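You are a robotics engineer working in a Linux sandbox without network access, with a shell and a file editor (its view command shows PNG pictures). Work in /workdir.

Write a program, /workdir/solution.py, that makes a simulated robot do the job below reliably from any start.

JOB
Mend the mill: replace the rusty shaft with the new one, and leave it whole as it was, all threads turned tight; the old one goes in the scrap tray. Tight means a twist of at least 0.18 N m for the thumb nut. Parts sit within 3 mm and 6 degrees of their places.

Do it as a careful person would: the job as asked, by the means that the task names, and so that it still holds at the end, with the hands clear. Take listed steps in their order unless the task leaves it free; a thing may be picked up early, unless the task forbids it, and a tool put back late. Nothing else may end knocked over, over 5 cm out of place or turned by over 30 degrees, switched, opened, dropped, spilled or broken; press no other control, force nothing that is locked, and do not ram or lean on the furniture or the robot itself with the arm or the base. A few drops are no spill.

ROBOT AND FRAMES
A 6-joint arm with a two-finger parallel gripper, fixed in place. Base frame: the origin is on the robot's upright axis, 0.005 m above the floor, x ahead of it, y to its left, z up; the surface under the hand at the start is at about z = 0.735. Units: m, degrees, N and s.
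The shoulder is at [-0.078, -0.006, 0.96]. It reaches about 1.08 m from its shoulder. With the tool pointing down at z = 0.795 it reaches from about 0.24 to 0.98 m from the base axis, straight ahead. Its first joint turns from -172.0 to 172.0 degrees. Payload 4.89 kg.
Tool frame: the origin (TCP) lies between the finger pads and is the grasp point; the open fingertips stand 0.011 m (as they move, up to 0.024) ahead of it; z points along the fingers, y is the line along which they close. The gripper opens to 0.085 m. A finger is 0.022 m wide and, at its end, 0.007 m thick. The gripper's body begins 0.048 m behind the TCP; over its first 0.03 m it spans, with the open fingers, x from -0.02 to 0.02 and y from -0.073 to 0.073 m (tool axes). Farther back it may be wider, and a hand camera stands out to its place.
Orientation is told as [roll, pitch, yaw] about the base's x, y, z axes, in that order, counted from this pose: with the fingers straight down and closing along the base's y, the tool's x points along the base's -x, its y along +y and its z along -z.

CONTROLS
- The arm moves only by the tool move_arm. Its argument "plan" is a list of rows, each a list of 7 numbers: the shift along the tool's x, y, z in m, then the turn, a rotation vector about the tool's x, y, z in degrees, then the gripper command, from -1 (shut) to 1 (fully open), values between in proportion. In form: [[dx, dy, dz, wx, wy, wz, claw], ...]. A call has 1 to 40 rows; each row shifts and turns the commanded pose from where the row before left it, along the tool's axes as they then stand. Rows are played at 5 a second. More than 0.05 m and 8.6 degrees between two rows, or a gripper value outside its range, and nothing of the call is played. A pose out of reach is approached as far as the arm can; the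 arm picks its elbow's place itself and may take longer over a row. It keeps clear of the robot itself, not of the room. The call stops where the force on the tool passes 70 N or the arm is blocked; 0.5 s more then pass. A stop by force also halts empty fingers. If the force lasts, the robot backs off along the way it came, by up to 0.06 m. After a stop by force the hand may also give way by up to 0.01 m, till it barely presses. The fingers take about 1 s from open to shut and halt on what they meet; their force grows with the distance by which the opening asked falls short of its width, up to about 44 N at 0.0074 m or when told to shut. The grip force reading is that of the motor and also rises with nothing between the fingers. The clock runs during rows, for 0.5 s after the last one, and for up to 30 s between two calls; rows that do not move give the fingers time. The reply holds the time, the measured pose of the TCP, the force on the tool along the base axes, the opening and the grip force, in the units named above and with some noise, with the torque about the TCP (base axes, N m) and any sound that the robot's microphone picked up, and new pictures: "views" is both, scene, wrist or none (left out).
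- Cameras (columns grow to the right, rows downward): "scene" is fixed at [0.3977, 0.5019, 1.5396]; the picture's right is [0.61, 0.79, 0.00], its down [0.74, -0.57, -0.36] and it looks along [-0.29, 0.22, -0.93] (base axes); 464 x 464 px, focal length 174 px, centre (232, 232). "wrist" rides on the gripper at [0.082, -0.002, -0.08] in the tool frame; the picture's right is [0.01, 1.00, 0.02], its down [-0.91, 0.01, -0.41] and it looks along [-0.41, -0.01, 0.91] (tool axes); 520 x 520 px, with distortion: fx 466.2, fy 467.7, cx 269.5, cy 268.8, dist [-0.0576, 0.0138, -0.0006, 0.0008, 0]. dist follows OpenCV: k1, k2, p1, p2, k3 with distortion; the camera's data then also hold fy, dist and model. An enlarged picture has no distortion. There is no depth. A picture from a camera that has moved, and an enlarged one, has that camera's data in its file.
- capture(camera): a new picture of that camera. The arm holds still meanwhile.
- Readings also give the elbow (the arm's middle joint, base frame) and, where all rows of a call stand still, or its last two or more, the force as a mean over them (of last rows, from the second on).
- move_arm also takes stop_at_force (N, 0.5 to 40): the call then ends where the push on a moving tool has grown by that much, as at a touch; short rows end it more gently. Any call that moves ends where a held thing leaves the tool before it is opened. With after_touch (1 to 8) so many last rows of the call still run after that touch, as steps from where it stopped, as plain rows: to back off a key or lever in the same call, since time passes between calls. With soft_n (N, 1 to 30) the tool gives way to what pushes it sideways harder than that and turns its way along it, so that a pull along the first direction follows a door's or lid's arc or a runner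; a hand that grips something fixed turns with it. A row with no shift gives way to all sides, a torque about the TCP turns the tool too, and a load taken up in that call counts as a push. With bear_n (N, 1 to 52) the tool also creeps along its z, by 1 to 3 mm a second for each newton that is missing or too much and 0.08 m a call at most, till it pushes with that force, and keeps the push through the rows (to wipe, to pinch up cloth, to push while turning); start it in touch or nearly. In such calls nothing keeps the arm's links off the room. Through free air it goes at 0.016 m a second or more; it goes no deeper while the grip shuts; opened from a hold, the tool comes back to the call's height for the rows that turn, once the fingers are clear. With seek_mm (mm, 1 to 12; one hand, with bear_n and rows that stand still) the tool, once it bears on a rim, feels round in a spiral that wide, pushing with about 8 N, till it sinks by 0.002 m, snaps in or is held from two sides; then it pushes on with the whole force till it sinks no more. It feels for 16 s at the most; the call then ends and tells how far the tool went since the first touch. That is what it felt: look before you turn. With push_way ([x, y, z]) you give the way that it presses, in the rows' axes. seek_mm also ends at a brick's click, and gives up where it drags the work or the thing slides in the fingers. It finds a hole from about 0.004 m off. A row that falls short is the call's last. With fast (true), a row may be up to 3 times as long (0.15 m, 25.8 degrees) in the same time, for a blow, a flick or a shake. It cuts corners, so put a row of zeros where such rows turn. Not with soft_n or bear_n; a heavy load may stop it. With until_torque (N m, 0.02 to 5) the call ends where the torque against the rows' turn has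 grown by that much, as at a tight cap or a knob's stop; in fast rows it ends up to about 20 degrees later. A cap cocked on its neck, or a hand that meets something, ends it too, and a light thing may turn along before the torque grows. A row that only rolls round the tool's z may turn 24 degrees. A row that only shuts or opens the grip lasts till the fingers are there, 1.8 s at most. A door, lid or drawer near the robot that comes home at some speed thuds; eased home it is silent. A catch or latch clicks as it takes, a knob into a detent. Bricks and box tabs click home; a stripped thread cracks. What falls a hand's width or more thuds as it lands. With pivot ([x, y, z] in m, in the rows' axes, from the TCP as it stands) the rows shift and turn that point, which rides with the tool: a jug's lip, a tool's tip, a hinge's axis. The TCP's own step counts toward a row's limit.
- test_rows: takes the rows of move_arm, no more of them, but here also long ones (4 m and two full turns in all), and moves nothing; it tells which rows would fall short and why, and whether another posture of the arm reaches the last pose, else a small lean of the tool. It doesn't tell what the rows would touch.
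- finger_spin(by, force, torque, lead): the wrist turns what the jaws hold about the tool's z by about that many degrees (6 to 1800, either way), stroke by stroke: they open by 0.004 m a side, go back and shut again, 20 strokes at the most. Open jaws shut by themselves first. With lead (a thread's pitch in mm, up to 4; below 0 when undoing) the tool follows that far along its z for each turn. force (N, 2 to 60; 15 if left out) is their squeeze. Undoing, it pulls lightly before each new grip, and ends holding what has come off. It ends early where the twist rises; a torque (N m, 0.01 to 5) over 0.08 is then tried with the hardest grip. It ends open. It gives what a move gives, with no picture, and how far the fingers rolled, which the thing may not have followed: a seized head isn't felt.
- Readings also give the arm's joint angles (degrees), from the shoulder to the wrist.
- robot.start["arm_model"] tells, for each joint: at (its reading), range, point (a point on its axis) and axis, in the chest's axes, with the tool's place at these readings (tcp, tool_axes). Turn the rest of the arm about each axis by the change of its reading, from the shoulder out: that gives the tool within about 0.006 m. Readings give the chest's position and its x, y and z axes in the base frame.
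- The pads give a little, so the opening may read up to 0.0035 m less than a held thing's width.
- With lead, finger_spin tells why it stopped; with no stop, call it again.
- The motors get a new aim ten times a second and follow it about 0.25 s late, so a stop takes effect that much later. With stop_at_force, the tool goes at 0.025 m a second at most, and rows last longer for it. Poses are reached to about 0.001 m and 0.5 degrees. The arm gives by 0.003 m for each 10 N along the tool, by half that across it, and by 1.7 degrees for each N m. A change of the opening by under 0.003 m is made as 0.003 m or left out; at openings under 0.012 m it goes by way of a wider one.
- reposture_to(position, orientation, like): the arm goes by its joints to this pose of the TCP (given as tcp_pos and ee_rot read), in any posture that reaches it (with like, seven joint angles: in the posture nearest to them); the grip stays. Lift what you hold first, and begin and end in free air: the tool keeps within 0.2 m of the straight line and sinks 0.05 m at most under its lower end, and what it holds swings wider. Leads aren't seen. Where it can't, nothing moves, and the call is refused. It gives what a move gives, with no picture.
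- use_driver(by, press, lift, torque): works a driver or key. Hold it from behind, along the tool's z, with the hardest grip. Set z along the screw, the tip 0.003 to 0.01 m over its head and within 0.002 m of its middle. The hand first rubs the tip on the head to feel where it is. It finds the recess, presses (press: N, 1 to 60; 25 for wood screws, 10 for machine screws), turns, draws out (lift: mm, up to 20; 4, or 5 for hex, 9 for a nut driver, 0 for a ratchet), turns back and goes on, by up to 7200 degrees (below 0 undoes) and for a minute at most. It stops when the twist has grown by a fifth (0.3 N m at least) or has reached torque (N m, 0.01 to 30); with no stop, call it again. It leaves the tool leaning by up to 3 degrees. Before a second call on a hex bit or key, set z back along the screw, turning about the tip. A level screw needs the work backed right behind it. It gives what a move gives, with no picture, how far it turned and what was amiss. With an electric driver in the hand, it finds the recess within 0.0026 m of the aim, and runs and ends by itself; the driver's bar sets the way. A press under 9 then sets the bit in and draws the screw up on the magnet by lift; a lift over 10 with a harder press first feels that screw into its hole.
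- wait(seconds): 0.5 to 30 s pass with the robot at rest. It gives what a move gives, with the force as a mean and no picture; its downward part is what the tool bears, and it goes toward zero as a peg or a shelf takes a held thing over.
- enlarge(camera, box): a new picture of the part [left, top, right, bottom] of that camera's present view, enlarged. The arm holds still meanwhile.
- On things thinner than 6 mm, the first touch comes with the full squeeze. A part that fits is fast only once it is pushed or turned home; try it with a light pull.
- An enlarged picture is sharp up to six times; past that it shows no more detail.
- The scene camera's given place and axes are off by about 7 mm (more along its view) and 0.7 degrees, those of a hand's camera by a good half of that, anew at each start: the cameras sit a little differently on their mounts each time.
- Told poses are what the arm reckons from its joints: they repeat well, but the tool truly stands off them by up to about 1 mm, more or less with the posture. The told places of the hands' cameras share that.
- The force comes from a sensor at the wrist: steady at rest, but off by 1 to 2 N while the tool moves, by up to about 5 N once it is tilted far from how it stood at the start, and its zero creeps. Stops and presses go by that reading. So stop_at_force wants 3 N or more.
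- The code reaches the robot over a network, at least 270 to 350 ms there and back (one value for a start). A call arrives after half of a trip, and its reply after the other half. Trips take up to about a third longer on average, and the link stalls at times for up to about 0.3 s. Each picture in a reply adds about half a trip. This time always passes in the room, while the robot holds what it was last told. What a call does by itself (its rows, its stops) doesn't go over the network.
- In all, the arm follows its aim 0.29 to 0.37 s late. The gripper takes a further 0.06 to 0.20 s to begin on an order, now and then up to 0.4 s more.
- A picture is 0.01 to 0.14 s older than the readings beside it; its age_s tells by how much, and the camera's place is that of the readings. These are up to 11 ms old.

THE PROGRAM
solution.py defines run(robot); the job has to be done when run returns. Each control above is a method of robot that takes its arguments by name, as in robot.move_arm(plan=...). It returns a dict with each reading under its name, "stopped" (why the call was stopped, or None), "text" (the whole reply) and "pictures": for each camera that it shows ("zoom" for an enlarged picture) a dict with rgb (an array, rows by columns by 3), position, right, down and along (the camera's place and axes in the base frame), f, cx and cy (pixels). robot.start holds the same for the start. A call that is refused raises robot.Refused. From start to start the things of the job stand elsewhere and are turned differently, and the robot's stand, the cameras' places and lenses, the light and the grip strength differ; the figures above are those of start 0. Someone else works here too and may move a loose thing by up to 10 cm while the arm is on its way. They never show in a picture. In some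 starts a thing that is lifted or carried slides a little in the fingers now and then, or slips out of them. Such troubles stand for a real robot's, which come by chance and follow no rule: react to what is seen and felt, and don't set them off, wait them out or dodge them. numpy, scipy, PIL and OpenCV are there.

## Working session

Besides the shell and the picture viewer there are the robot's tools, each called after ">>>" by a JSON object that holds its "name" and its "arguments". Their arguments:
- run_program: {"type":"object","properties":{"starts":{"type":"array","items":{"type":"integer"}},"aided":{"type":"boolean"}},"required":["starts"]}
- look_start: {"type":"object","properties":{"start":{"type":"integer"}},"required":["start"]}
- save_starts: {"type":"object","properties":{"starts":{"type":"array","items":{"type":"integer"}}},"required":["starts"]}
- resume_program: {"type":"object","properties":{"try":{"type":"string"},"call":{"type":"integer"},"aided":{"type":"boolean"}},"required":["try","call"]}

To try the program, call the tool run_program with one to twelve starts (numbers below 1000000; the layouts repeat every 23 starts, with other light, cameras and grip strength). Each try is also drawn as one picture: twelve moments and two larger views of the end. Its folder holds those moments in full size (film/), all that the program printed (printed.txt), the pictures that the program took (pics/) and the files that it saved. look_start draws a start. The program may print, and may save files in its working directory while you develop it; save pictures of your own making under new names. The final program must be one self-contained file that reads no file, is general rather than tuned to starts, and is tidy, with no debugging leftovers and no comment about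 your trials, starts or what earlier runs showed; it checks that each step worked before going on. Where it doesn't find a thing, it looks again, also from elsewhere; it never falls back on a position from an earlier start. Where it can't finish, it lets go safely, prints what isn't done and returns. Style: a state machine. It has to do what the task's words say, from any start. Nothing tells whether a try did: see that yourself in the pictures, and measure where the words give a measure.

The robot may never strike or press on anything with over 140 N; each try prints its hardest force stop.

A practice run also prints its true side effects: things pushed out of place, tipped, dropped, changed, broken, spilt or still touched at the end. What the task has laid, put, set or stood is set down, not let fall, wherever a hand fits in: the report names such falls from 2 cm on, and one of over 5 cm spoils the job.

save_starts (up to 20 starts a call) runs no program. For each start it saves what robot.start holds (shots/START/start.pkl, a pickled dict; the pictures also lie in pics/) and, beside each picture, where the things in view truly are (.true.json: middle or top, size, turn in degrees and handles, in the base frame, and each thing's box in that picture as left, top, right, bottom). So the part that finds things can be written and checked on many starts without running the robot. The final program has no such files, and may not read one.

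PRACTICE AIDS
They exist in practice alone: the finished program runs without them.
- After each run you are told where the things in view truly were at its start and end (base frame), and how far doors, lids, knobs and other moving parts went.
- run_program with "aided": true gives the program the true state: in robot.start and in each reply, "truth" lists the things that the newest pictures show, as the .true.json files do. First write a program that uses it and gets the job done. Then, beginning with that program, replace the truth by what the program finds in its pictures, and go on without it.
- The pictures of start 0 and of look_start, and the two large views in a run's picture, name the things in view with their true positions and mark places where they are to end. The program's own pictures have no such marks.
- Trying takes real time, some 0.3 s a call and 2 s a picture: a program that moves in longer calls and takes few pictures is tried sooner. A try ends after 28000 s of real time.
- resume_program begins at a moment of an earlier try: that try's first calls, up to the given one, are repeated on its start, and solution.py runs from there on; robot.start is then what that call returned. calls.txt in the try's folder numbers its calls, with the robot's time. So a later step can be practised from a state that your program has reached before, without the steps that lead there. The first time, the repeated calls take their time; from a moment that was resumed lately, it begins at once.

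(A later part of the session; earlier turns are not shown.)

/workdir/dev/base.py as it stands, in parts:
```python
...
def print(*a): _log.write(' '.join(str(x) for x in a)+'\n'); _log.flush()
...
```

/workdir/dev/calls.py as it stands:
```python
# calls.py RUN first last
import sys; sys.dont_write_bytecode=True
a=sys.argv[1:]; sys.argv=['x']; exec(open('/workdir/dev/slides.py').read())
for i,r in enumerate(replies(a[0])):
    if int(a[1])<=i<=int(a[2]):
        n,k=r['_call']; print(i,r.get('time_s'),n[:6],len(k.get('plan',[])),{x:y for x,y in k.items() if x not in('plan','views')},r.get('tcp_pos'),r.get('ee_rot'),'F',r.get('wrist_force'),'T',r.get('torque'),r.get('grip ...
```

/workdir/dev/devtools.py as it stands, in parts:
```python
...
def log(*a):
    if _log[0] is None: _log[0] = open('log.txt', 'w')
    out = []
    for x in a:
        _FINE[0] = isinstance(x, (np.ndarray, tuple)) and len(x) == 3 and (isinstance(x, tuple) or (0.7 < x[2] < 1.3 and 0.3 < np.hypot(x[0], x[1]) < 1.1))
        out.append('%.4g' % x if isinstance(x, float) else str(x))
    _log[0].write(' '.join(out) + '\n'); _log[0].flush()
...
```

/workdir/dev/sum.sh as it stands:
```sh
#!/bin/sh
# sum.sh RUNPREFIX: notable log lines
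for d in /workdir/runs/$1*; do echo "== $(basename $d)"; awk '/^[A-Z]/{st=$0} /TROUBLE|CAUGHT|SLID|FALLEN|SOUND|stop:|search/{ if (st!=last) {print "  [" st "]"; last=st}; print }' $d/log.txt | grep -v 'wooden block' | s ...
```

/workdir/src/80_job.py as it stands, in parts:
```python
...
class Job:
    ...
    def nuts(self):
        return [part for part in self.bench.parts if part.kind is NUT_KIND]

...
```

>>> {"name": "run_program", "arguments": {"starts": [207,208,209,210,211,212,213,214,215,216,217,218], "aided": true}}

```text
start 207: the program ran to its end; ended at 1347 s after 493 calls; force stops 0; side effects: none; picture: runs/041_start207/film.png
truly, at the start (base frame, m): new shaft middle [0.465, 0.733, 0.794], turned -84.0 degrees; ring burr middle [0.242, 0.732, 0.82], turned -38.0 degrees; brass hopper middle [0.242, 0.732, 0.848], turned -38.0 degrees; bridge bar middle [0.242, 0.732, 0.876], turned -38.0 degrees; spacer collar middle [0.242, 0.732, 0.89], turned -38.0 degrees; mill crank middle [0.273, 0.708, 0.92], turned -38.0 degrees; thumb nut middle [0.198, 0.766, 0.887], turned 176.0 degrees; rusty shaft middle [0.242, 0.732, 0.856], turned -38.0 degrees; scrap tray top [0.47, 0.51, 0.738], turned -23.0 degrees; grounds box middle [0.233, 0.721, 0.769], turned -38.0 degrees
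truly, at the end (base frame, m): new shaft middle [0.243, 0.731, 0.856], turned -128.0 degrees; ring burr middle [0.242, 0.731, 0.82], turned -38.0 degrees; brass hopper middle [0.242, 0.732, 0.848], turned -40.0 degrees; bridge bar middle [0.243, 0.732, 0.875], turned -39.0 degrees; spacer collar middle [0.243, 0.731, 0.89], turned -39.0 degrees; mill crank middle [0.273, 0.708, 0.92], turned -38.0 degrees; thumb nut middle [0.198, 0.766, 0.887], turned 48.0 degrees; thumb nut middle [0.286, 0.698, 0.887], turned -83.0 degrees; rusty shaft middle [0.47, 0.508, 0.751], turned -112.0 degrees; scrap tray top [0.47, 0.51, 0.738], turned -23.0 degrees; scrap tray middle [0.47, 0.51, 0.753], turned -23.0 degrees; wooden block middle [0.41, 0.674, 0.769], turned -33.0 degrees
park: the part left the fingers
seat: the part left the fingers
The mill is mended and the rusty shaft lies in the scrap tray.

start 208: the program ran to its end; ended at 1143 s after 365 calls; force stops 0; side effects: none; picture: runs/041_start208/film.png
truly, at the start (base frame, m): new shaft middle [0.766, 0.22, 0.793], turned 170.0 degrees; ring burr middle [0.688, 0.238, 0.82], turned -94.0 degrees; brass hopper middle [0.688, 0.238, 0.848], turned -94.0 degrees; bridge bar middle [0.688, 0.237, 0.876], turned -94.0 degrees; spacer collar middle [0.688, 0.237, 0.891], turned -94.0 degrees; mill crank middle [0.686, 0.198, 0.922], turned -94.0 degrees; thumb nut middle [0.692, 0.294, 0.889], turned -138.0 degrees; thumb nut middle [0.684, 0.181, 0.889], turned 134.0 degrees; rusty shaft middle [0.688, 0.237, 0.857], turned -94.0 degrees; scrap tray top [0.617, -0.073, 0.736], turned -77.0 degrees
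truly, at the end (base frame, m): new shaft middle [0.688, 0.237, 0.857], turned 175.0 degrees; ring burr middle [0.688, 0.238, 0.82], turned -96.0 degrees; brass hopper middle [0.688, 0.238, 0.848], turned -94.0 degrees; bridge bar middle [0.689, 0.237, 0.876], turned -94.0 degrees; spacer collar middle [0.688, 0.237, 0.891], turned -92.0 degrees; mill crank middle [0.685, 0.198, 0.922], turned -95.0 degrees; thumb nut middle [0.692, 0.294, 0.888], turned 10.0 degrees; thumb nut middle [0.684, 0.181, 0.888], turned -81.0 degrees; rusty shaft middle [0.617, -0.073, 0.749], turned -168.0 degrees; scrap tray top [0.617, -0.073, 0.736], turned -77.0 degrees; scrap tray middle [0.617, -0.073, 0.751], turned -77.0 degrees; wooden block middle [0.752, 0.05, 0.748], turned -112.0 degrees
The mill is mended and the rusty shaft lies in the scrap tray.

start 209: the program ran to its end; ended at 1263 s after 437 calls; force stops 0; side effects: none; picture: runs/041_start209/film.png
truly, at the start (base frame, m): new shaft middle [0.435, 0.634, 0.805], turned -66.0 degrees; ring burr middle [0.339, 0.707, 0.831], turned -44.0 degrees; brass hopper middle [0.339, 0.707, 0.858], turned -44.0 degrees; bridge bar middle [0.339, 0.707, 0.885], turned -44.0 degrees; mill crank middle [0.366, 0.681, 0.928], turned -44.0 degrees; thumb nut middle [0.301, 0.745, 0.896], turned -44.0 degrees; thumb nut middle [0.378, 0.669, 0.897], turned -22.0 degrees; rusty shaft middle [0.339, 0.707, 0.866], turned -44.0 degrees; scrap tray top [0.561, 0.429, 0.751], turned -43.0 degrees; grounds box middle [0.33, 0.698, 0.781], turned -44.0 degrees
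truly, at the end (base frame, m): new shaft middle [0.34, 0.707, 0.866], turned -134.0 degrees; ring burr middle [0.34, 0.707, 0.831], turned -45.0 degrees; brass hopper middle [0.339, 0.708, 0.858], turned -44.0 degrees; bridge bar middle [0.34, 0.708, 0.885], turned -45.0 degrees; spacer collar middle [0.34, 0.707, 0.899], turned -45.0 degrees; mill crank middle [0.366, 0.681, 0.928], turned -44.0 degrees; thumb nut middle [0.301, 0.745, 0.896], turned -87.0 degrees; thumb nut middle [0.378, 0.669, 0.896], turned -24.0 degrees; rusty shaft middle [0.563, 0.429, 0.764], turned -133.0 degrees; scrap tray top [0.561, 0.429, 0.751], turned -43.0 degrees; scrap tray middle [0.561, 0.429, 0.766], turned -43.0 degrees; wooden block middle [0.565, 0.646, 0.762], turned -29.0 degrees
The mill is mended and the rusty shaft lies in the scrap tray.

start 210: the program ran to its end; ended at 1703 s after 657 calls; force stops 0; side effects: none; picture: runs/041_start210/film.png
truly, at the start (base frame, m): new shaft middle [0.645, 0.617, 0.795], turned -150.0 degrees; ring burr middle [0.391, 0.717, 0.821], turned -38.0 degrees; brass hopper middle [0.391, 0.717, 0.848], turned -38.0 degrees; bridge bar middle [0.392, 0.717, 0.876], turned -38.0 degrees; spacer collar middle [0.392, 0.716, 0.89], turned -38.0 degrees; mill crank middle [0.422, 0.693, 0.92], turned -38.0 degrees; thumb nut middle [0.348, 0.75, 0.889], turned -43.0 degrees; thumb nut middle [0.435, 0.683, 0.888], turned -134.0 degrees; rusty shaft middle [0.392, 0.716, 0.857], turned -38.0 degrees; scrap tray top [0.622, 0.458, 0.74], turned -30.0 degrees; grounds box middle [0.383, 0.706, 0.771], turned -38.0 degrees
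truly, at the end (base frame, m): new shaft middle [0.392, 0.716, 0.857], turned -128.0 degrees; ring burr middle [0.392, 0.716, 0.821], turned -38.0 degrees; brass hopper middle [0.391, 0.716, 0.848], turned -108.0 degrees; bridge bar middle [0.392, 0.717, 0.876], turned -38.0 degrees; spacer collar middle [0.393, 0.716, 0.89], turned -39.0 degrees; mill crank middle [0.422, 0.693, 0.919], turned -38.0 degrees; thumb nut middle [0.348, 0.75, 0.887], turned -103.0 degrees; thumb nut middle [0.435, 0.683, 0.887], turned -147.0 degrees; rusty shaft middle [0.621, 0.456, 0.753], turned -120.0 degrees; scrap tray top [0.622, 0.458, 0.74], turned -30.0 degrees; scrap tray middle [0.622, 0.458, 0.753], turned -30.0 degrees; wooden block middle [0.541, 0.684, 0.771], turned 48.0 degrees
park: the part left the fingers
park: the part left the fingers
The mill is mended and the rusty shaft lies in the scrap tray.

start 211: the program ran to its end; ended at 1526 s after 648 calls; force stops 0; side effects: none; picture: runs/041_start211/film.png
truly, at the start (base frame, m): new shaft middle [0.442, 0.497, 0.805], turned 130.0 degrees; brass hopper middle [0.451, 0.616, 0.859], turned -49.0 degrees; bridge bar middle [0.451, 0.616, 0.886], turned -49.0 degrees; mill crank middle [0.476, 0.587, 0.93], turned -49.0 degrees; scrap tray top [0.612, 0.347, 0.75], turned -31.0 degrees
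truly, at the end (base frame, m): new shaft middle [0.452, 0.616, 0.867], turned 131.0 degrees; ring burr middle [0.451, 0.616, 0.832], turned -49.0 degrees; brass hopper middle [0.451, 0.616, 0.859], turned -49.0 degrees; bridge bar middle [0.452, 0.616, 0.886], turned -50.0 degrees; spacer collar middle [0.452, 0.616, 0.9], turned -51.0 degrees; mill crank middle [0.477, 0.588, 0.93], turned -49.0 degrees; thumb nut middle [0.415, 0.658, 0.897], turned 136.0 degrees; thumb nut middle [0.487, 0.574, 0.897], turned -1.0 degrees; rusty shaft middle [0.612, 0.345, 0.763], turned -121.0 degrees; scrap tray top [0.612, 0.347, 0.75], turned -31.0 degrees; scrap tray middle [0.612, 0.347, 0.764], turned -31.0 degrees; wooden block middle [0.681, 0.476, 0.761], turned -26.0 degrees
lift: the crank is stuck
The mill is mended and the rusty shaft lies in the scrap tray.

start 212: the program ran to its end; ended at 1538 s after 579 calls; force stops 0; side effects: none; picture: runs/041_start212/film.png
truly, at the start (base frame, m): 
truly, at the end (base frame, m): new shaft middle [0.268, 0.738, 0.859], turned -42.0 degrees; ring burr middle [0.267, 0.738, 0.822], turned -38.0 degrees; brass hopper middle [0.267, 0.738, 0.85], turned -41.0 degrees; bridge bar middle [0.268, 0.738, 0.879], turned -42.0 degrees; spacer collar middle [0.267, 0.738, 0.893], turned -41.0 degrees; mill crank middle [0.296, 0.712, 0.925], turned -42.0 degrees; thumb nut middle [0.225, 0.776, 0.89], turned 12.0 degrees; thumb nut middle [0.31, 0.7, 0.89], turned 121.0 degrees; rusty shaft middle [0.489, 0.472, 0.751], turned -113.0 degrees; scrap tray top [0.49, 0.472, 0.738], turned -23.0 degrees; scrap tray middle [0.49, 0.472, 0.753], turned -23.0 degrees; wooden block middle [0.461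, 0.71, 0.749], turned 151.0 degrees
seat: the part left the fingers
seat: the part left the fingers
The mill is mended and the rusty shaft lies in the scrap tray.

start 213: the program ran to its end; ended at 1355 s after 487 calls; force stops 0; side effects: none; picture: runs/041_start213/film.png
truly, at the start (base frame, m): new shaft middle [0.595, 0.492, 0.789], turned 126.0 degrees; ring burr middle [0.416, 0.572, 0.815], turned -49.0 degrees; brass hopper middle [0.416, 0.572, 0.841], turned -49.0 degrees; bridge bar middle [0.416, 0.572, 0.868], turned -49.0 degrees; spacer collar middle [0.416, 0.572, 0.882], turned -49.0 degrees; mill crank middle [0.441, 0.544, 0.912], turned -49.0 degrees; thumb nut middle [0.452, 0.532, 0.881], turned -172.0 degrees; rusty shaft middle [0.416, 0.572, 0.85], turned -49.0 degrees; scrap tray top [0.612, 0.292, 0.734], turned -49.0 degrees; wooden block middle [0.528, 0.487, 0.745], turned -56.0 degrees; grounds box middle [0.406, 0.564, 0.764], turned -49.0 degrees; scrap tray middle [0.612, 0.292, 0.748], turned -49.0 degrees
truly, at the end (base frame, m): new shaft middle [0.416, 0.572, 0.849], turned 131.0 degrees; ring burr middle [0.415, 0.572, 0.815], turned -49.0 degrees; brass hopper middle [0.415, 0.572, 0.841], turned -50.0 degrees; bridge bar middle [0.416, 0.573, 0.868], turned -49.0 degrees; spacer collar middle [0.416, 0.572, 0.882], turned -48.0 degrees; mill crank middle [0.44, 0.544, 0.912], turned -49.0 degrees; thumb nut middle [0.38, 0.613, 0.879], turned 3.0 degrees; thumb nut middle [0.452, 0.532, 0.879], turned 132.0 degrees; rusty shaft middle [0.611, 0.29, 0.747], turned -139.0 degrees; scrap tray top [0.612, 0.292, 0.734], turned -49.0 degrees; scrap tray middle [0.612, 0.292, 0.748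], turned -49.0 degrees; wooden block middle [0.528, 0.487, 0.745], turned -56.0 degrees
seat: the part left the fingers
The mill is mended and the rusty shaft lies in the scrap tray.

start 214: the program ran to its end; ended at 1433 s after 568 calls; force stops 0; side effects: none; picture: runs/041_start214/film.png
truly, at the start (base frame, m): new shaft middle [0.556, 0.577, 0.808], turned -158.0 degrees; brass hopper middle [0.481, 0.671, 0.863], turned -48.0 degrees; bridge bar middle [0.481, 0.671, 0.891], turned -48.0 degrees; mill crank middle [0.507, 0.642, 0.936], turned -48.0 degrees; thumb nut middle [0.443, 0.713, 0.904], turned -77.0 degrees; rusty shaft middle [0.481, 0.671, 0.871], turned -48.0 degrees; scrap tray top [0.676, 0.387, 0.752], turned -51.0 degrees; scrap tray middle [0.676, 0.387, 0.765], turned -51.0 degrees
truly, at the end (base frame, m): new shaft middle [0.481, 0.671, 0.871], turned -138.0 degrees; ring burr middle [0.481, 0.671, 0.835], turned -48.0 degrees; brass hopper middle [0.481, 0.671, 0.863], turned -48.0 degrees; bridge bar middle [0.481, 0.672, 0.891], turned -48.0 degrees; spacer collar middle [0.482, 0.671, 0.905], turned -48.0 degrees; mill crank middle [0.507, 0.643, 0.936], turned -48.0 degrees; thumb nut middle [0.443, 0.713, 0.902], turned 34.0 degrees; thumb nut middle [0.519, 0.63, 0.902], turned -63.0 degrees; rusty shaft middle [0.675, 0.386, 0.764], turned -141.0 degrees; scrap tray top [0.676, 0.387, 0.752], turned -51.0 degrees; scrap tray middle [0.676, 0.387, 0.765], turned -51.0 degrees; wooden block middle [0.723, 0.541, 0.763], turned -23.0 degrees
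The mill is mended and the rusty shaft lies in the scrap tray.

start 215: the program ran to its end; ended at 1716 s after 584 calls; force stops 0; side effects: none; picture: runs/041_start215/film.png
truly, at the start (base frame, m): new shaft middle [0.369, 0.56, 0.793], turned 52.0 degrees; brass hopper middle [0.381, 0.74, 0.848], turned -42.0 degrees; bridge bar middle [0.381, 0.74, 0.876], turned -42.0 degrees; mill crank middle [0.41, 0.714, 0.922], turned -42.0 degrees; scrap tray top [0.584, 0.474, 0.737], turned -50.0 degrees; scrap tray middle [0.584, 0.474, 0.752], turned -50.0 degrees; wooden block middle [0.446, 0.585, 0.748], turned -43.0 degrees
truly, at the end (base frame, m): new shaft middle [0.382, 0.74, 0.857], turned 48.0 degrees; ring burr middle [0.382, 0.739, 0.82], turned -42.0 degrees; brass hopper middle [0.382, 0.74, 0.848], turned -44.0 degrees; bridge bar middle [0.382, 0.74, 0.876], turned -42.0 degrees; spacer collar middle [0.382, 0.74, 0.891], turned -41.0 degrees; mill crank middle [0.411, 0.714, 0.922], turned -42.0 degrees; thumb nut middle [0.338, 0.778, 0.888], turned 144.0 degrees; thumb nut middle [0.423, 0.703, 0.888], turned 35.0 degrees; rusty shaft middle [0.586, 0.472, 0.75], turned 41.0 degrees; scrap tray top [0.584, 0.474, 0.737], turned -50.0 degrees; scrap tray middle [0.584, 0.474, 0.752], turned -50.0 degrees; wooden block middle [0.446, 0.585, 0.748], turned -43.0 degrees
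park: the part left the fingers
seat: the part left the fingers
park: the part left the fingers
The mill is mended and the rusty shaft lies in the scrap tray.

start 216: the program ran to its end; ended at 1414 s after 585 calls; force stops 0; side effects: none; picture: runs/041_start216/film.png
truly, at the start (base frame, m): new shaft middle [0.429, 0.627, 0.8], turned -117.0 degrees; ring burr middle [0.35, 0.762, 0.828], turned -44.0 degrees; brass hopper middle [0.35, 0.762, 0.856], turned -44.0 degrees; bridge bar middle [0.35, 0.762, 0.884], turned -44.0 degrees; spacer collar middle [0.35, 0.761, 0.899], turned -44.0 degrees; mill crank middle [0.378, 0.734, 0.93], turned -44.0 degrees; scrap tray top [0.582, 0.49, 0.744], turned -52.0 degrees
truly, at the end (base frame, m): new shaft middle [0.35, 0.762, 0.865], turned -134.0 degrees; ring burr middle [0.349, 0.762, 0.828], turned -44.0 degrees; brass hopper middle [0.349, 0.762, 0.856], turned -44.0 degrees; bridge bar middle [0.35, 0.762, 0.884], turned -44.0 degrees; spacer collar middle [0.35, 0.762, 0.899], turned -45.0 degrees; mill crank middle [0.379, 0.735, 0.93], turned -44.0 degrees; thumb nut middle [0.309, 0.802, 0.896], turned 81.0 degrees; thumb nut middle [0.391, 0.722, 0.896], turned -161.0 degrees; rusty shaft middle [0.582, 0.491, 0.757], turned 38.0 degrees; scrap tray top [0.582, 0.49, 0.744], turned -52.0 degrees; scrap tray middle [0.582, 0.49, 0.759], turned -52.0 degrees; wooden block middle [0.512, 0.675, 0.755], turned -58.0 degrees
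The mill is mended and the rusty shaft lies in the scrap tray.

start 217: the program ran to its end; ended at 1545 s after 647 calls; force stops 0; side effects: none; picture: runs/041_start217/film.png
truly, at the start (base frame, m): new shaft middle [0.598, 0.655, 0.791], turned 29.0 degrees; ring burr middle [0.382, 0.662, 0.817], turned -40.0 degrees; brass hopper middle [0.382, 0.662, 0.843], turned -40.0 degrees; bridge bar middle [0.382, 0.662, 0.87], turned -40.0 degrees; spacer collar middle [0.382, 0.662, 0.884], turned -40.0 degrees; mill crank middle [0.41, 0.639, 0.913], turned -40.0 degrees; thumb nut middle [0.341, 0.696, 0.88], turned -40.0 degrees; thumb nut middle [0.423, 0.627, 0.882], turned 119.0 degrees; rusty shaft middle [0.382, 0.662, 0.852], turned -40.0 degrees; scrap tray top [0.613, 0.396, 0.737], turned -25.0 degrees
truly, at the end (base frame, m): new shaft middle [0.383, 0.661, 0.851], turned 50.0 degrees; ring burr middle [0.383, 0.662, 0.816], turned -40.0 degrees; brass hopper middle [0.382, 0.661, 0.843], turned -40.0 degrees; bridge bar middle [0.383, 0.662, 0.87], turned -40.0 degrees; spacer collar middle [0.383, 0.661, 0.883], turned -39.0 degrees; mill crank middle [0.411, 0.637, 0.912], turned -40.0 degrees; thumb nut middle [0.341, 0.696, 0.88], turned 155.0 degrees; thumb nut middle [0.423, 0.627, 0.88], turned 55.0 degrees; rusty shaft middle [0.613, 0.395, 0.75], turned -115.0 degrees; scrap tray top [0.613, 0.396, 0.737], turned -25.0 degrees; scrap tray middle [0.613, 0.396, 0.752], turned -25.0 degrees; wooden block middle [0.551, 0.576, 0.748], turned -22.0 degrees
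The mill is mended and the rusty shaft lies in the scrap tray.

start 218: the program ran to its end; ended at 1268 s after 475 calls; force stops 0; side effects: none; picture: runs/041_start218/film.png
truly, at the start (base frame, m): new shaft middle [0.38, 0.747, 0.8], turned -108.0 degrees; ring burr middle [0.376, 0.621, 0.826], turned -51.0 degrees; brass hopper middle [0.376, 0.621, 0.852], turned -51.0 degrees; bridge bar middle [0.376, 0.621, 0.879], turned -51.0 degrees; mill crank middle [0.399, 0.591, 0.923], turned -51.0 degrees; thumb nut middle [0.342, 0.663, 0.891], turned 35.0 degrees; rusty shaft middle [0.376, 0.621, 0.86], turned -51.0 degrees; scrap tray top [0.53, 0.342, 0.746], turned -41.0 degrees; scrap tray middle [0.53, 0.342, 0.76], turned -41.0 degrees
truly, at the end (base frame, m): new shaft middle [0.377, 0.621, 0.861], turned -142.0 degrees; ring burr middle [0.376, 0.621, 0.826], turned -51.0 degrees; brass hopper middle [0.375, 0.62, 0.852], turned -52.0 degrees; bridge bar middle [0.376, 0.621, 0.879], turned -52.0 degrees; spacer collar middle [0.376, 0.62, 0.893], turned -50.0 degrees; mill crank middle [0.4, 0.591, 0.922], turned -52.0 degrees; thumb nut middle [0.342, 0.663, 0.89], turned -62.0 degrees; thumb nut middle [0.409, 0.579, 0.89], turned 150.0 degrees; rusty shaft middle [0.534, 0.343, 0.758], turned -131.0 degrees; scrap tray top [0.53, 0.342, 0.746], turned -41.0 degrees; scrap tray middle [0.53, 0.342, 0.76], turned -41.0 degrees; wooden block middle [0.511, 0.539, 0.756], turned -59.0 degrees
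The mill is mended and the rusty shaft lies in the scrap tray.
```

```bash
cd /workdir; dev/sum.sh 041 130 | grep -v "search" ; grep -B12 -A22 "is stuck" runs/041_start211/log.txt | cut -c1-170
```

```text
== 041_start207
  [PARK right nut t 205.6 call 55]
   SOUND heard thud t 208.6
   stop: stopped in row 8: the held thing left the tool; the commanded pose is now the measured one [0.3009, 0.5911, 0.8843] [-0.1
!! TROUBLE Trouble('the part left the fingers')
  [RECOVER right nut t 208.6 call 56]
   FALLEN thumb nut mill frame [-56.0, -0.0, 153.0] tilt 0 tool [133.0, -74.0, 150.0]
   FALLEN thumb nut mill frame [116.0, -58.0, 8.0] tilt 0 tool [133.0, -74.0, 150.0]
  [LOCATE right nut t 212 call 58]
  [SEAT hopper t 624 call 184]
   stop: stopped in row 6: the held thing left the tool; the commanded pose is now the measured one [0.2595, 0.4924, 0.8614] [-0.1
!! TROUBLE Trouble('the part left the fingers')
  [RECOVER hopper t 626.4 call 185]
   FALLEN brass hopper mill frame [198.0, -168.0, 24.0] tilt 0 tool [162.0, -177.0, 127.0]
  [LOCATE hopper t 629.6 call 187]
== 041_start208
  [PARK crank t 72.1 call 14]
   grip 77 gain 20 px 10.3 [1.3 -0.5 -1.4] [1.2 -2.6 -0.3] w 0.022 SLID
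  [PARK bridge bar t 326.8 call 93]
   grip 118 gain 27 px 4.4 [0.0 0.1 2.4] [-0.2 0.1 0.3] w 0.0234 SLID
  [SEAT crank t 1084 call 349]
   grip 69 gain 16 px 3.3 [-0.3 -0.0 -0.2] [0.8 -3.2 -0.3] w 0.022 SLID
== 041_start209
  [SEAT left nut t 742.1 call 220]
   CAUGHT 9.3
   stop: stopped in row 3: it sank and bears again, or is held from two sides; the commanded pose i [0.3002, 0.7442, 0.9214] [0.5,
== 041_start210
  [PARK bridge bar t 443.3 call 114]
   stop: stopped in row 13: the held thing left the tool; the commanded pose is now the measured on [0.2094, 0.7589, 0.8531] [0.7,
!! TROUBLE Trouble('the part left the fingers')
  [RECOVER bridge bar t 447.7 call 115]
   FALLEN bridge bar mill frame [-142.0, -67.0, 11.0] tilt 5 tool [-169.0, -79.0, 117.0]
  [LOCATE bridge bar t 450.9 call 117]
  [PARK hopper t 523.5 call 139]
   stop: stopped in row 6: the held thing left the tool; the commanded pose is now the measured one [0.3641, 0.6739, 0.9938] [0.2,
!! TROUBLE Trouble('the part left the fingers')
  [RECOVER hopper t 526.3 call 140]
   FALLEN brass hopper mill frame [-2.0, -23.0, 109.0] tilt 34 tool [5.0, -50.0, 258.0]
  [LOCATE hopper t 529.8 call 142]
  [SEAT left nut t 965.5 call 259]
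   CAUGHT 9
   stop: stopped in row 3: it sank and bears again, or is held from two sides; the commanded pose i [0.3477, 0.75, 0.9129] [-1.2, 
== 041_start211
  [LIFT crank t 85.2 call 15]
!! TROUBLE Trouble('the crank is stuck')
  [LIFT ring burr t 473.1 call 141]
   grip 78 gain 36 px 4.3 [1.5 -0.4 -0.5] [0.0 -0.1 -0.0] w 0.052 SLID
== 041_start212
  [SEAT new shaft t 558.2 call 165]
   SOUND heard thud t 562.2
   stop: stopped in row 13: the held thing left the tool; the commanded pose is now the measured on [0.2847, 0.7176, 1.026] [0.6, 
!! TROUBLE Trouble('the part left the fingers')
  [RECOVER new shaft t 562.2 call 166]
   FALLEN new shaft mill frame [175.0, 42.0, 13.0] tilt 98 tool [26.0, -3.0, 292.0]
  [LOCATE new shaft t 565.2 call 168]
  [SEAT ring burr t 706.4 call 196]
   stop: stopped in row 6: the held thing left the tool; the commanded pose is now the measured one [0.1359, 0.8109, 0.8727] [0.5,
!! TROUBLE Trouble('the part left the fingers')
  [RECOVER ring burr t 709 call 197]
   FALLEN ring burr mill frame [-181.0, -33.0, 12.0] tilt 0 tool [-147.0, -33.0, 139.0]
  [LOCATE ring burr t 712.4 call 199]
== 041_start213
  [LOCATE hopper t 592.4 call 173]
  [SEAT left nut t 752 call 219]
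   stop: stopped in row 9: the held thing left the tool; the commanded pose is now the measured one [0.2863, 0.61, 0.902] [-0.6, 0
!! TROUBLE Trouble('the part left the fingers')
  [RECOVER left nut t 754.9 call 220]
   FALLEN thumb nut mill frame [-127.0, -90.0, 7.0] tilt 0 tool [-114.0, -73.0, 171.0]
  [LOCATE left nut t 758 call 222]
== 041_start214
  [SEAT left nut t 724.6 call 220]
   CAUGHT 10
   stop: stopped in row 3: it sank and bears again, or is held from two sides; the commanded pose i [0.4423, 0.7133, 0.9298] [-1.3
  [LOCATE right nut t 824.6 call 248]
== 041_start215
  [LIFT rusty shaft t 477.8 call 138]
   grip 60 gain 45 px 5.6 [-1.6 0.8 -0.5] [-0.3 -3.1 0.5] w 0.012 SLID
  [LIFT ring burr t 586.2 call 171]
   grip 85 gain 85 px 5.8 [0.2 -0.3 -3.2] [0.1 -1.1 -0.1] w 0.0532 SLID
  [SEAT ring burr t 591.5 call 174]
   CAUGHT 6.6
   stop: stopped in row 3: it sank and bears again, or is held from two sides; the commanded pose i [0.377, 0.736, 0.8393] [-1.6, 
  [LOCATE left nut t 749.4 call 220]
  [PARK left nut t 792.4 call 232]
   stop: stopped in row 5: the held thing left the tool; the commanded pose is now the measured one [0.2165, 0.8623, 0.8136] [-1.2
!! TROUBLE Trouble('the part left the fingers')
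  [RECOVER left nut t 794.9 call 233]
   FALLEN thumb nut mill frame [-158.0, 34.0, 8.0] tilt 180 tool [-203.0, -17.0, 81.0]
  [LOCATE left nut t 798.1 call 235]
  [PARK left nut t 833.3 call 245]
   grip 41 gain 49 px 4 [1.7 0.1 -2.2] [-0.4 16.5 0.5] w 0.0244 SLID
  [SEAT left nut t 923.1 call 273]
   stop: stopped in row 8: the held thing left the tool; the commanded pose is now the measured one [0.1845, 0.689, 0.8089] [-0.6,
!! TROUBLE Trouble('the part left the fingers')
  [RECOVER left nut t 925.9 call 274]
   FALLEN thumb nut mill frame [-117.0, -196.0, 8.0] tilt 0 tool [-113.0, -169.0, 77.0]
  [LOCATE left nut t 929.1 call 276]
  [PARK crank t 1499 call 525]
   SOUND heard thud t 1502
   stop: stopped in row 8: the held thing left the tool; the commanded pose is now the measured one [0.3045, 0.6834, 0.9289] [-0.6
!! TROUBLE Trouble('the part left the fingers')
  [RECOVER crank t 1502 call 526]
   FALLEN mill crank mill frame [17.0, -121.0, 13.0] tilt 86 tool [-19.0, -93.0, 197.0]
  [LOCATE crank t 1505 call 528]
== 041_start216
== 041_start217
  [SEAT right nut t 889.2 call 272]
   CAUGHT 8.9
   stop: stopped in row 3: it sank and bears again, or is held from two sides; the commanded pose i [0.4232, 0.6275, 0.9069] [0.5,
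== 041_start218
   tray 364 (array([0.6124, 0.3466, 0.7468]), 149.29760221221744, array([0.9531, 0.9145, 0.9372]))
   block 373 [0.6815 0.4753 0.7467] 0
   search new shaft (0, 0, 0) 369 [0.4423 0.4964 0.7468]
CHOOSE  t 50 call 12
LOCATE crank t 50 call 12
GRASP crank t 50 call 12
   plan 1.18 ((0, 0, 2.8), 21.6, 36, 0, 0, 0.0, -0.0, 0.0, 0.0) rel yaw -107
   seen 73 68 [0.3 -0.4 0.0] [0.0 -0.0 -0.2]
      T mill crank true-est(mill axes) [-0.8, -0.6, 0.1] yaw -49 -49.3 tilt 2 2.8 [0.907, 0.954]
LIFT crank t 85.2 call 15
   gripped 0.0211 [0.1 0.3 0.0]
      T mill crank true-est(mill axes) [-0.8, -1.0, 0.1] yaw -49 -49.1 tilt 2 2.8 [0.907, 0.954]
!! TROUBLE Trouble('the crank is stuck')
RECOVER crank t 89.3 call 17
PARK crank t 91.7 call 18
   spot [0.3229 0.5387 0.7466]
   grip 51 gain 0 px 2.7 [-0.3 0.1 0.2] [-0.1 -0.6 0.1] w 0.0211 
      T mill crank true-est(mill axes) [-1.1, -0.2, 0.2] yaw -49 -49.1 tilt 0 0.1 [0.881, 0.925]
   spot [0.3229 0.5387 0.7466]
   grip 52 gain -1 px 0.9 [-0.4151 0.2478 0.7484] [-0.1 -0.7 0.1] w 0.0211 
      T mill crank true-est(mill axes) [-0.5, -0.6, 0.6] yaw -49 -49.1 tilt 0 0.1 [0.796, 0.84]
   set down at 1 True
CHOOSE crank t 111.3 call 24
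LOCATE collar t 111.3 call 24
GRASP collar t 111.3 call 24
   plan 0.18 ((0, 0, 5), 20.9, 34, 90, 0, 0.0, -0.0, 0.0, 0.0) rel yaw -17
   seen 57 53 [0.1 -0.5 0.0] [0.0 0.0 -0.0]
      T spacer collar true-est(mill axes) [-0.5, 0.4, -0.7] yaw -50 -49.1 tilt 0 0 [0.891, 0.91]
LIFT collar t 122.1 call 27
   gripped 0.0211 [0.1 0.3 0.1]
      T spacer collar true-est(mill axes) [-0.5, -0.7, -0.8] yaw -50 -49 tilt 0 0 [0.891, 0.91]
   grip 61 gain -2 px 1.5 [0.1 -0.1 0.8] [0.2 2.4 -0.0] w 0.0211 
      T spacer collar true-est(mill axes) [-0.3, -0.9, -0.7] yaw -50 -49 tilt 0 0 [0.931, 0.951]
PARK collar t 128.7 call 30
   spot [0.2870 0.6008 0.7465]
```

```bash
cd /workdir && cat > dev/nuts.py <<'E'
# nuts.py PREFIX: largest turn-back of a nut during tightening, last twists
import sys,glob,re
for d in sorted(glob.glob('/workdir/runs/'+sys.argv[1]+'*')):
    last={}; back=0; tw=[]
    for l in open(d+'/log.txt'):
        m=re.match(r'   @ (\w+) nut (\w+) \[\((-?[\d.]+)',l)
        if m:
            y=float(m.group(3))
            if m.group(1) in last:
                dlt=(y-last[m.group(1)]+180)%360-180
                if m.group(2)!='held' or abs(dlt)<25: back=max(back,dlt)
            last[m.group(1)]=y
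        m=re.match(r'   twist ([\d.]+)',l)
        if m: tw.append(float(m.group(1)))
    print(d.split('/')[-1],'back',back,tw)
E
python3 dev/nuts.py 041
```

```text
041_start207 back 0 [0.38, 0.37, 0.41, 0.47]
041_start208 back 0 [0.37, 0.32, 0.47, 0.32]
041_start209 back 0 [0.36, 0.32, 0.38, 0.38]
041_start210 back 0 [0.35, 0.33, 0.32, 0.35]
041_start211 back 0 [0.41, 0.31, 0.44, 0.33]
041_start212 back 0 [0.35, 0.38, 0.52, 0.45]
041_start213 back 0 [0.33, 0.4, 0.33, 0.34]
041_start214 back 0 [0.39, 0.31, 0.38, 0.32]
041_start215 back 0 [0.31, 0.32, 0.31, 0.37]
041_start216 back 0 [0.36, 0.32, 0.44, 0.31]
041_start217 back 0 [0.34, 0.31, 0.41, 0.33]
041_start218 back 0 [0.37, 0.32, 0.39, 0.44]
```

```bash
cd /workdir && python3 dev/calls.py 041_start211 14 19 | cut -c1-220; grep -B32 -A3 "^PARK crank t 1499" runs/041_start215/log.txt | cut -c1-150
```

```text
14 81.8 move_a 3 {} [0.454, 0.6145, 0.9805] [0.0, 2.8, -49.2] F [-0.1, 0.1, 0.4] T [-0.01, -0.01, 0.02] 0.0357 
15 85.2 move_a 12 {'stop_at_force': 5} [0.454, 0.6144, 0.9376] [0.0, 2.8, -49.2] F [-0.5, 0.1, 0.1] T [-0.01, -0.06, 0.02] 0.0357 
16 87.3 move_a 3 {} [0.4535, 0.6147, 0.9369] [0.0, 2.8, -49.2] F [-1.9, 1.2, 0.4] T [-0.01, -0.02, 0.01] 0.0211 
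17 89.3 move_a 5 {'stop_at_force': 15} [0.4536, 0.6143, 0.9425] [0.1, 2.9, -49.2] F [-0.2, 0.3, -0.3] T [0.02, -0.01, 0.01] 0.0211 stopped in row 5: the force on the tool changed by
18 91.7 move_a 7 {'stop_at_force': 25} [0.4531, 0.6141, 0.9721] [0.0, 2.8, -49.2] F [-0.3, 0.3, -1.5] T [0.0, -0.01, -0.01] 0.0211 
19 95.7 move_a 14 {} [0.3229, 0.5392, 0.9081] [-0.1, 0.1, -49.2] F [0.4, 0.4, -0.7] T [-0.03, 0.09, 0.02] 0.0211 
GRASP crank t 1425 call 502
   plan 1.82 ((0, 0, 2.8), 21.6, 36, 180, 0, 0.0, -0.0, 0.0, 0.0) rel yaw 64
   seen 96 92 [-0.7 -0.3 0.0] [0.0 0.0 -0.0]
      T mill crank true-est(mill axes) [0.9, 0.7, 2.1] yaw -42 -41.7 tilt 0 0.2 [0.733, 0.778]
LIFT crank t 1436 call 505
   gripped 0.0216 [0.6 0.1 0.4]
      T mill crank true-est(mill axes) [1.2, 0.4, 1.8] yaw -42 -42.1 tilt 0 0.2 [0.733, 0.778]
   grip 86 gain 1 px 2.6 [-0.1 -0.4 -0.4] [1.1 0.3 -0.5] w 0.0216 
      T mill crank true-est(mill axes) [1.1, 0.5, 1.0] yaw -42 -42.1 tilt 0 0.3 [0.745, 0.79]
SEAT crank t 1441 call 508
   grip 81 gain 25 px 2.4 [-0.2 0.2 -0.4] [0.7 -1.7 -0.4] w 0.0216 
      T mill crank true-est(mill axes) [1.9, -0.3, 0.3] yaw -50 -50.2 tilt 2 0.1 [0.932, 0.98]
   grip 80 gain 28 px 2.7 [-0.3 -0.0 -0.5] [0.6 -1.6 -0.4] w 0.0216 
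      T mill crank true-est(mill axes) [1.8, -0.1, -0.3] yaw -50 -50.2 tilt 2 0.1 [0.926, 0.974]
   down 3.4
   sits crank 75 1.57 [-0.0 0.3 3.8] [2.0 0.1 0.7]
      T mill crank true-est(mill axes) [1.7, -0.0, 5.3] yaw -42 -41.4 tilt 3 2.8 [0.902, 0.951]
   sits crank 182 1.93 [1.3 0.0 4.4] [0.5 -0.7 -0.4]
      T mill crank true-est(mill axes) [1.7, -0.0, 5.3] yaw -42 -41.4 tilt 3 2.8 [0.902, 0.951]
CHOOSE crank t 1469 call 517
LOCATE crank t 1469 call 517
   confirm crank 170 [0.3823 0.7397 0.9047] 0 dark False
      T mill crank true-est(mill axes) [0.7, 0.7, -0.3] yaw -42 -42.9 tilt 3 0.2 [0.902, 0.951]
GRASP crank t 1478 call 519
   plan 1.19 ((0, 0, 2.8), 21.6, 36, 180, 0, 0.0, -0.0, 0.0, 0.0) rel yaw 71
   seen 76 60 [0.4 -1.0 -0.0] [-0.0 -0.0 1.3]
      T mill crank true-est(mill axes) [-0.3, 0.3, -0.3] yaw -42 -41.6 tilt 3 0.2 [0.902, 0.951]
LIFT crank t 1493 call 522
   gripped 0.0216 [-0.3 -0.1 -0.2]
      T mill crank true-est(mill axes) [0.4, 0.3, -0.1] yaw -43 -42.5 tilt 3 0.2 [0.902, 0.951]
   grip 70 gain 11 px 2.5 [-0.7 0.3 -1.4] [-0.2 -1.3 0.1] w 0.0216 
      T mill crank true-est(mill axes) [0.6, 0.1, -0.4] yaw -43 -42.5 tilt 3 0.3 [0.92, 0.969]
PARK crank t 1499 call 525
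   spot [0.2629 0.6465 0.7322]
   SOUND heard thud t 1502
   stop: stopped in row 8: the held thing left the tool; the commanded pose is now the measured one [0.3045, 0.6834, 0.9289] [-0.6, -0.7, 0.1]
```

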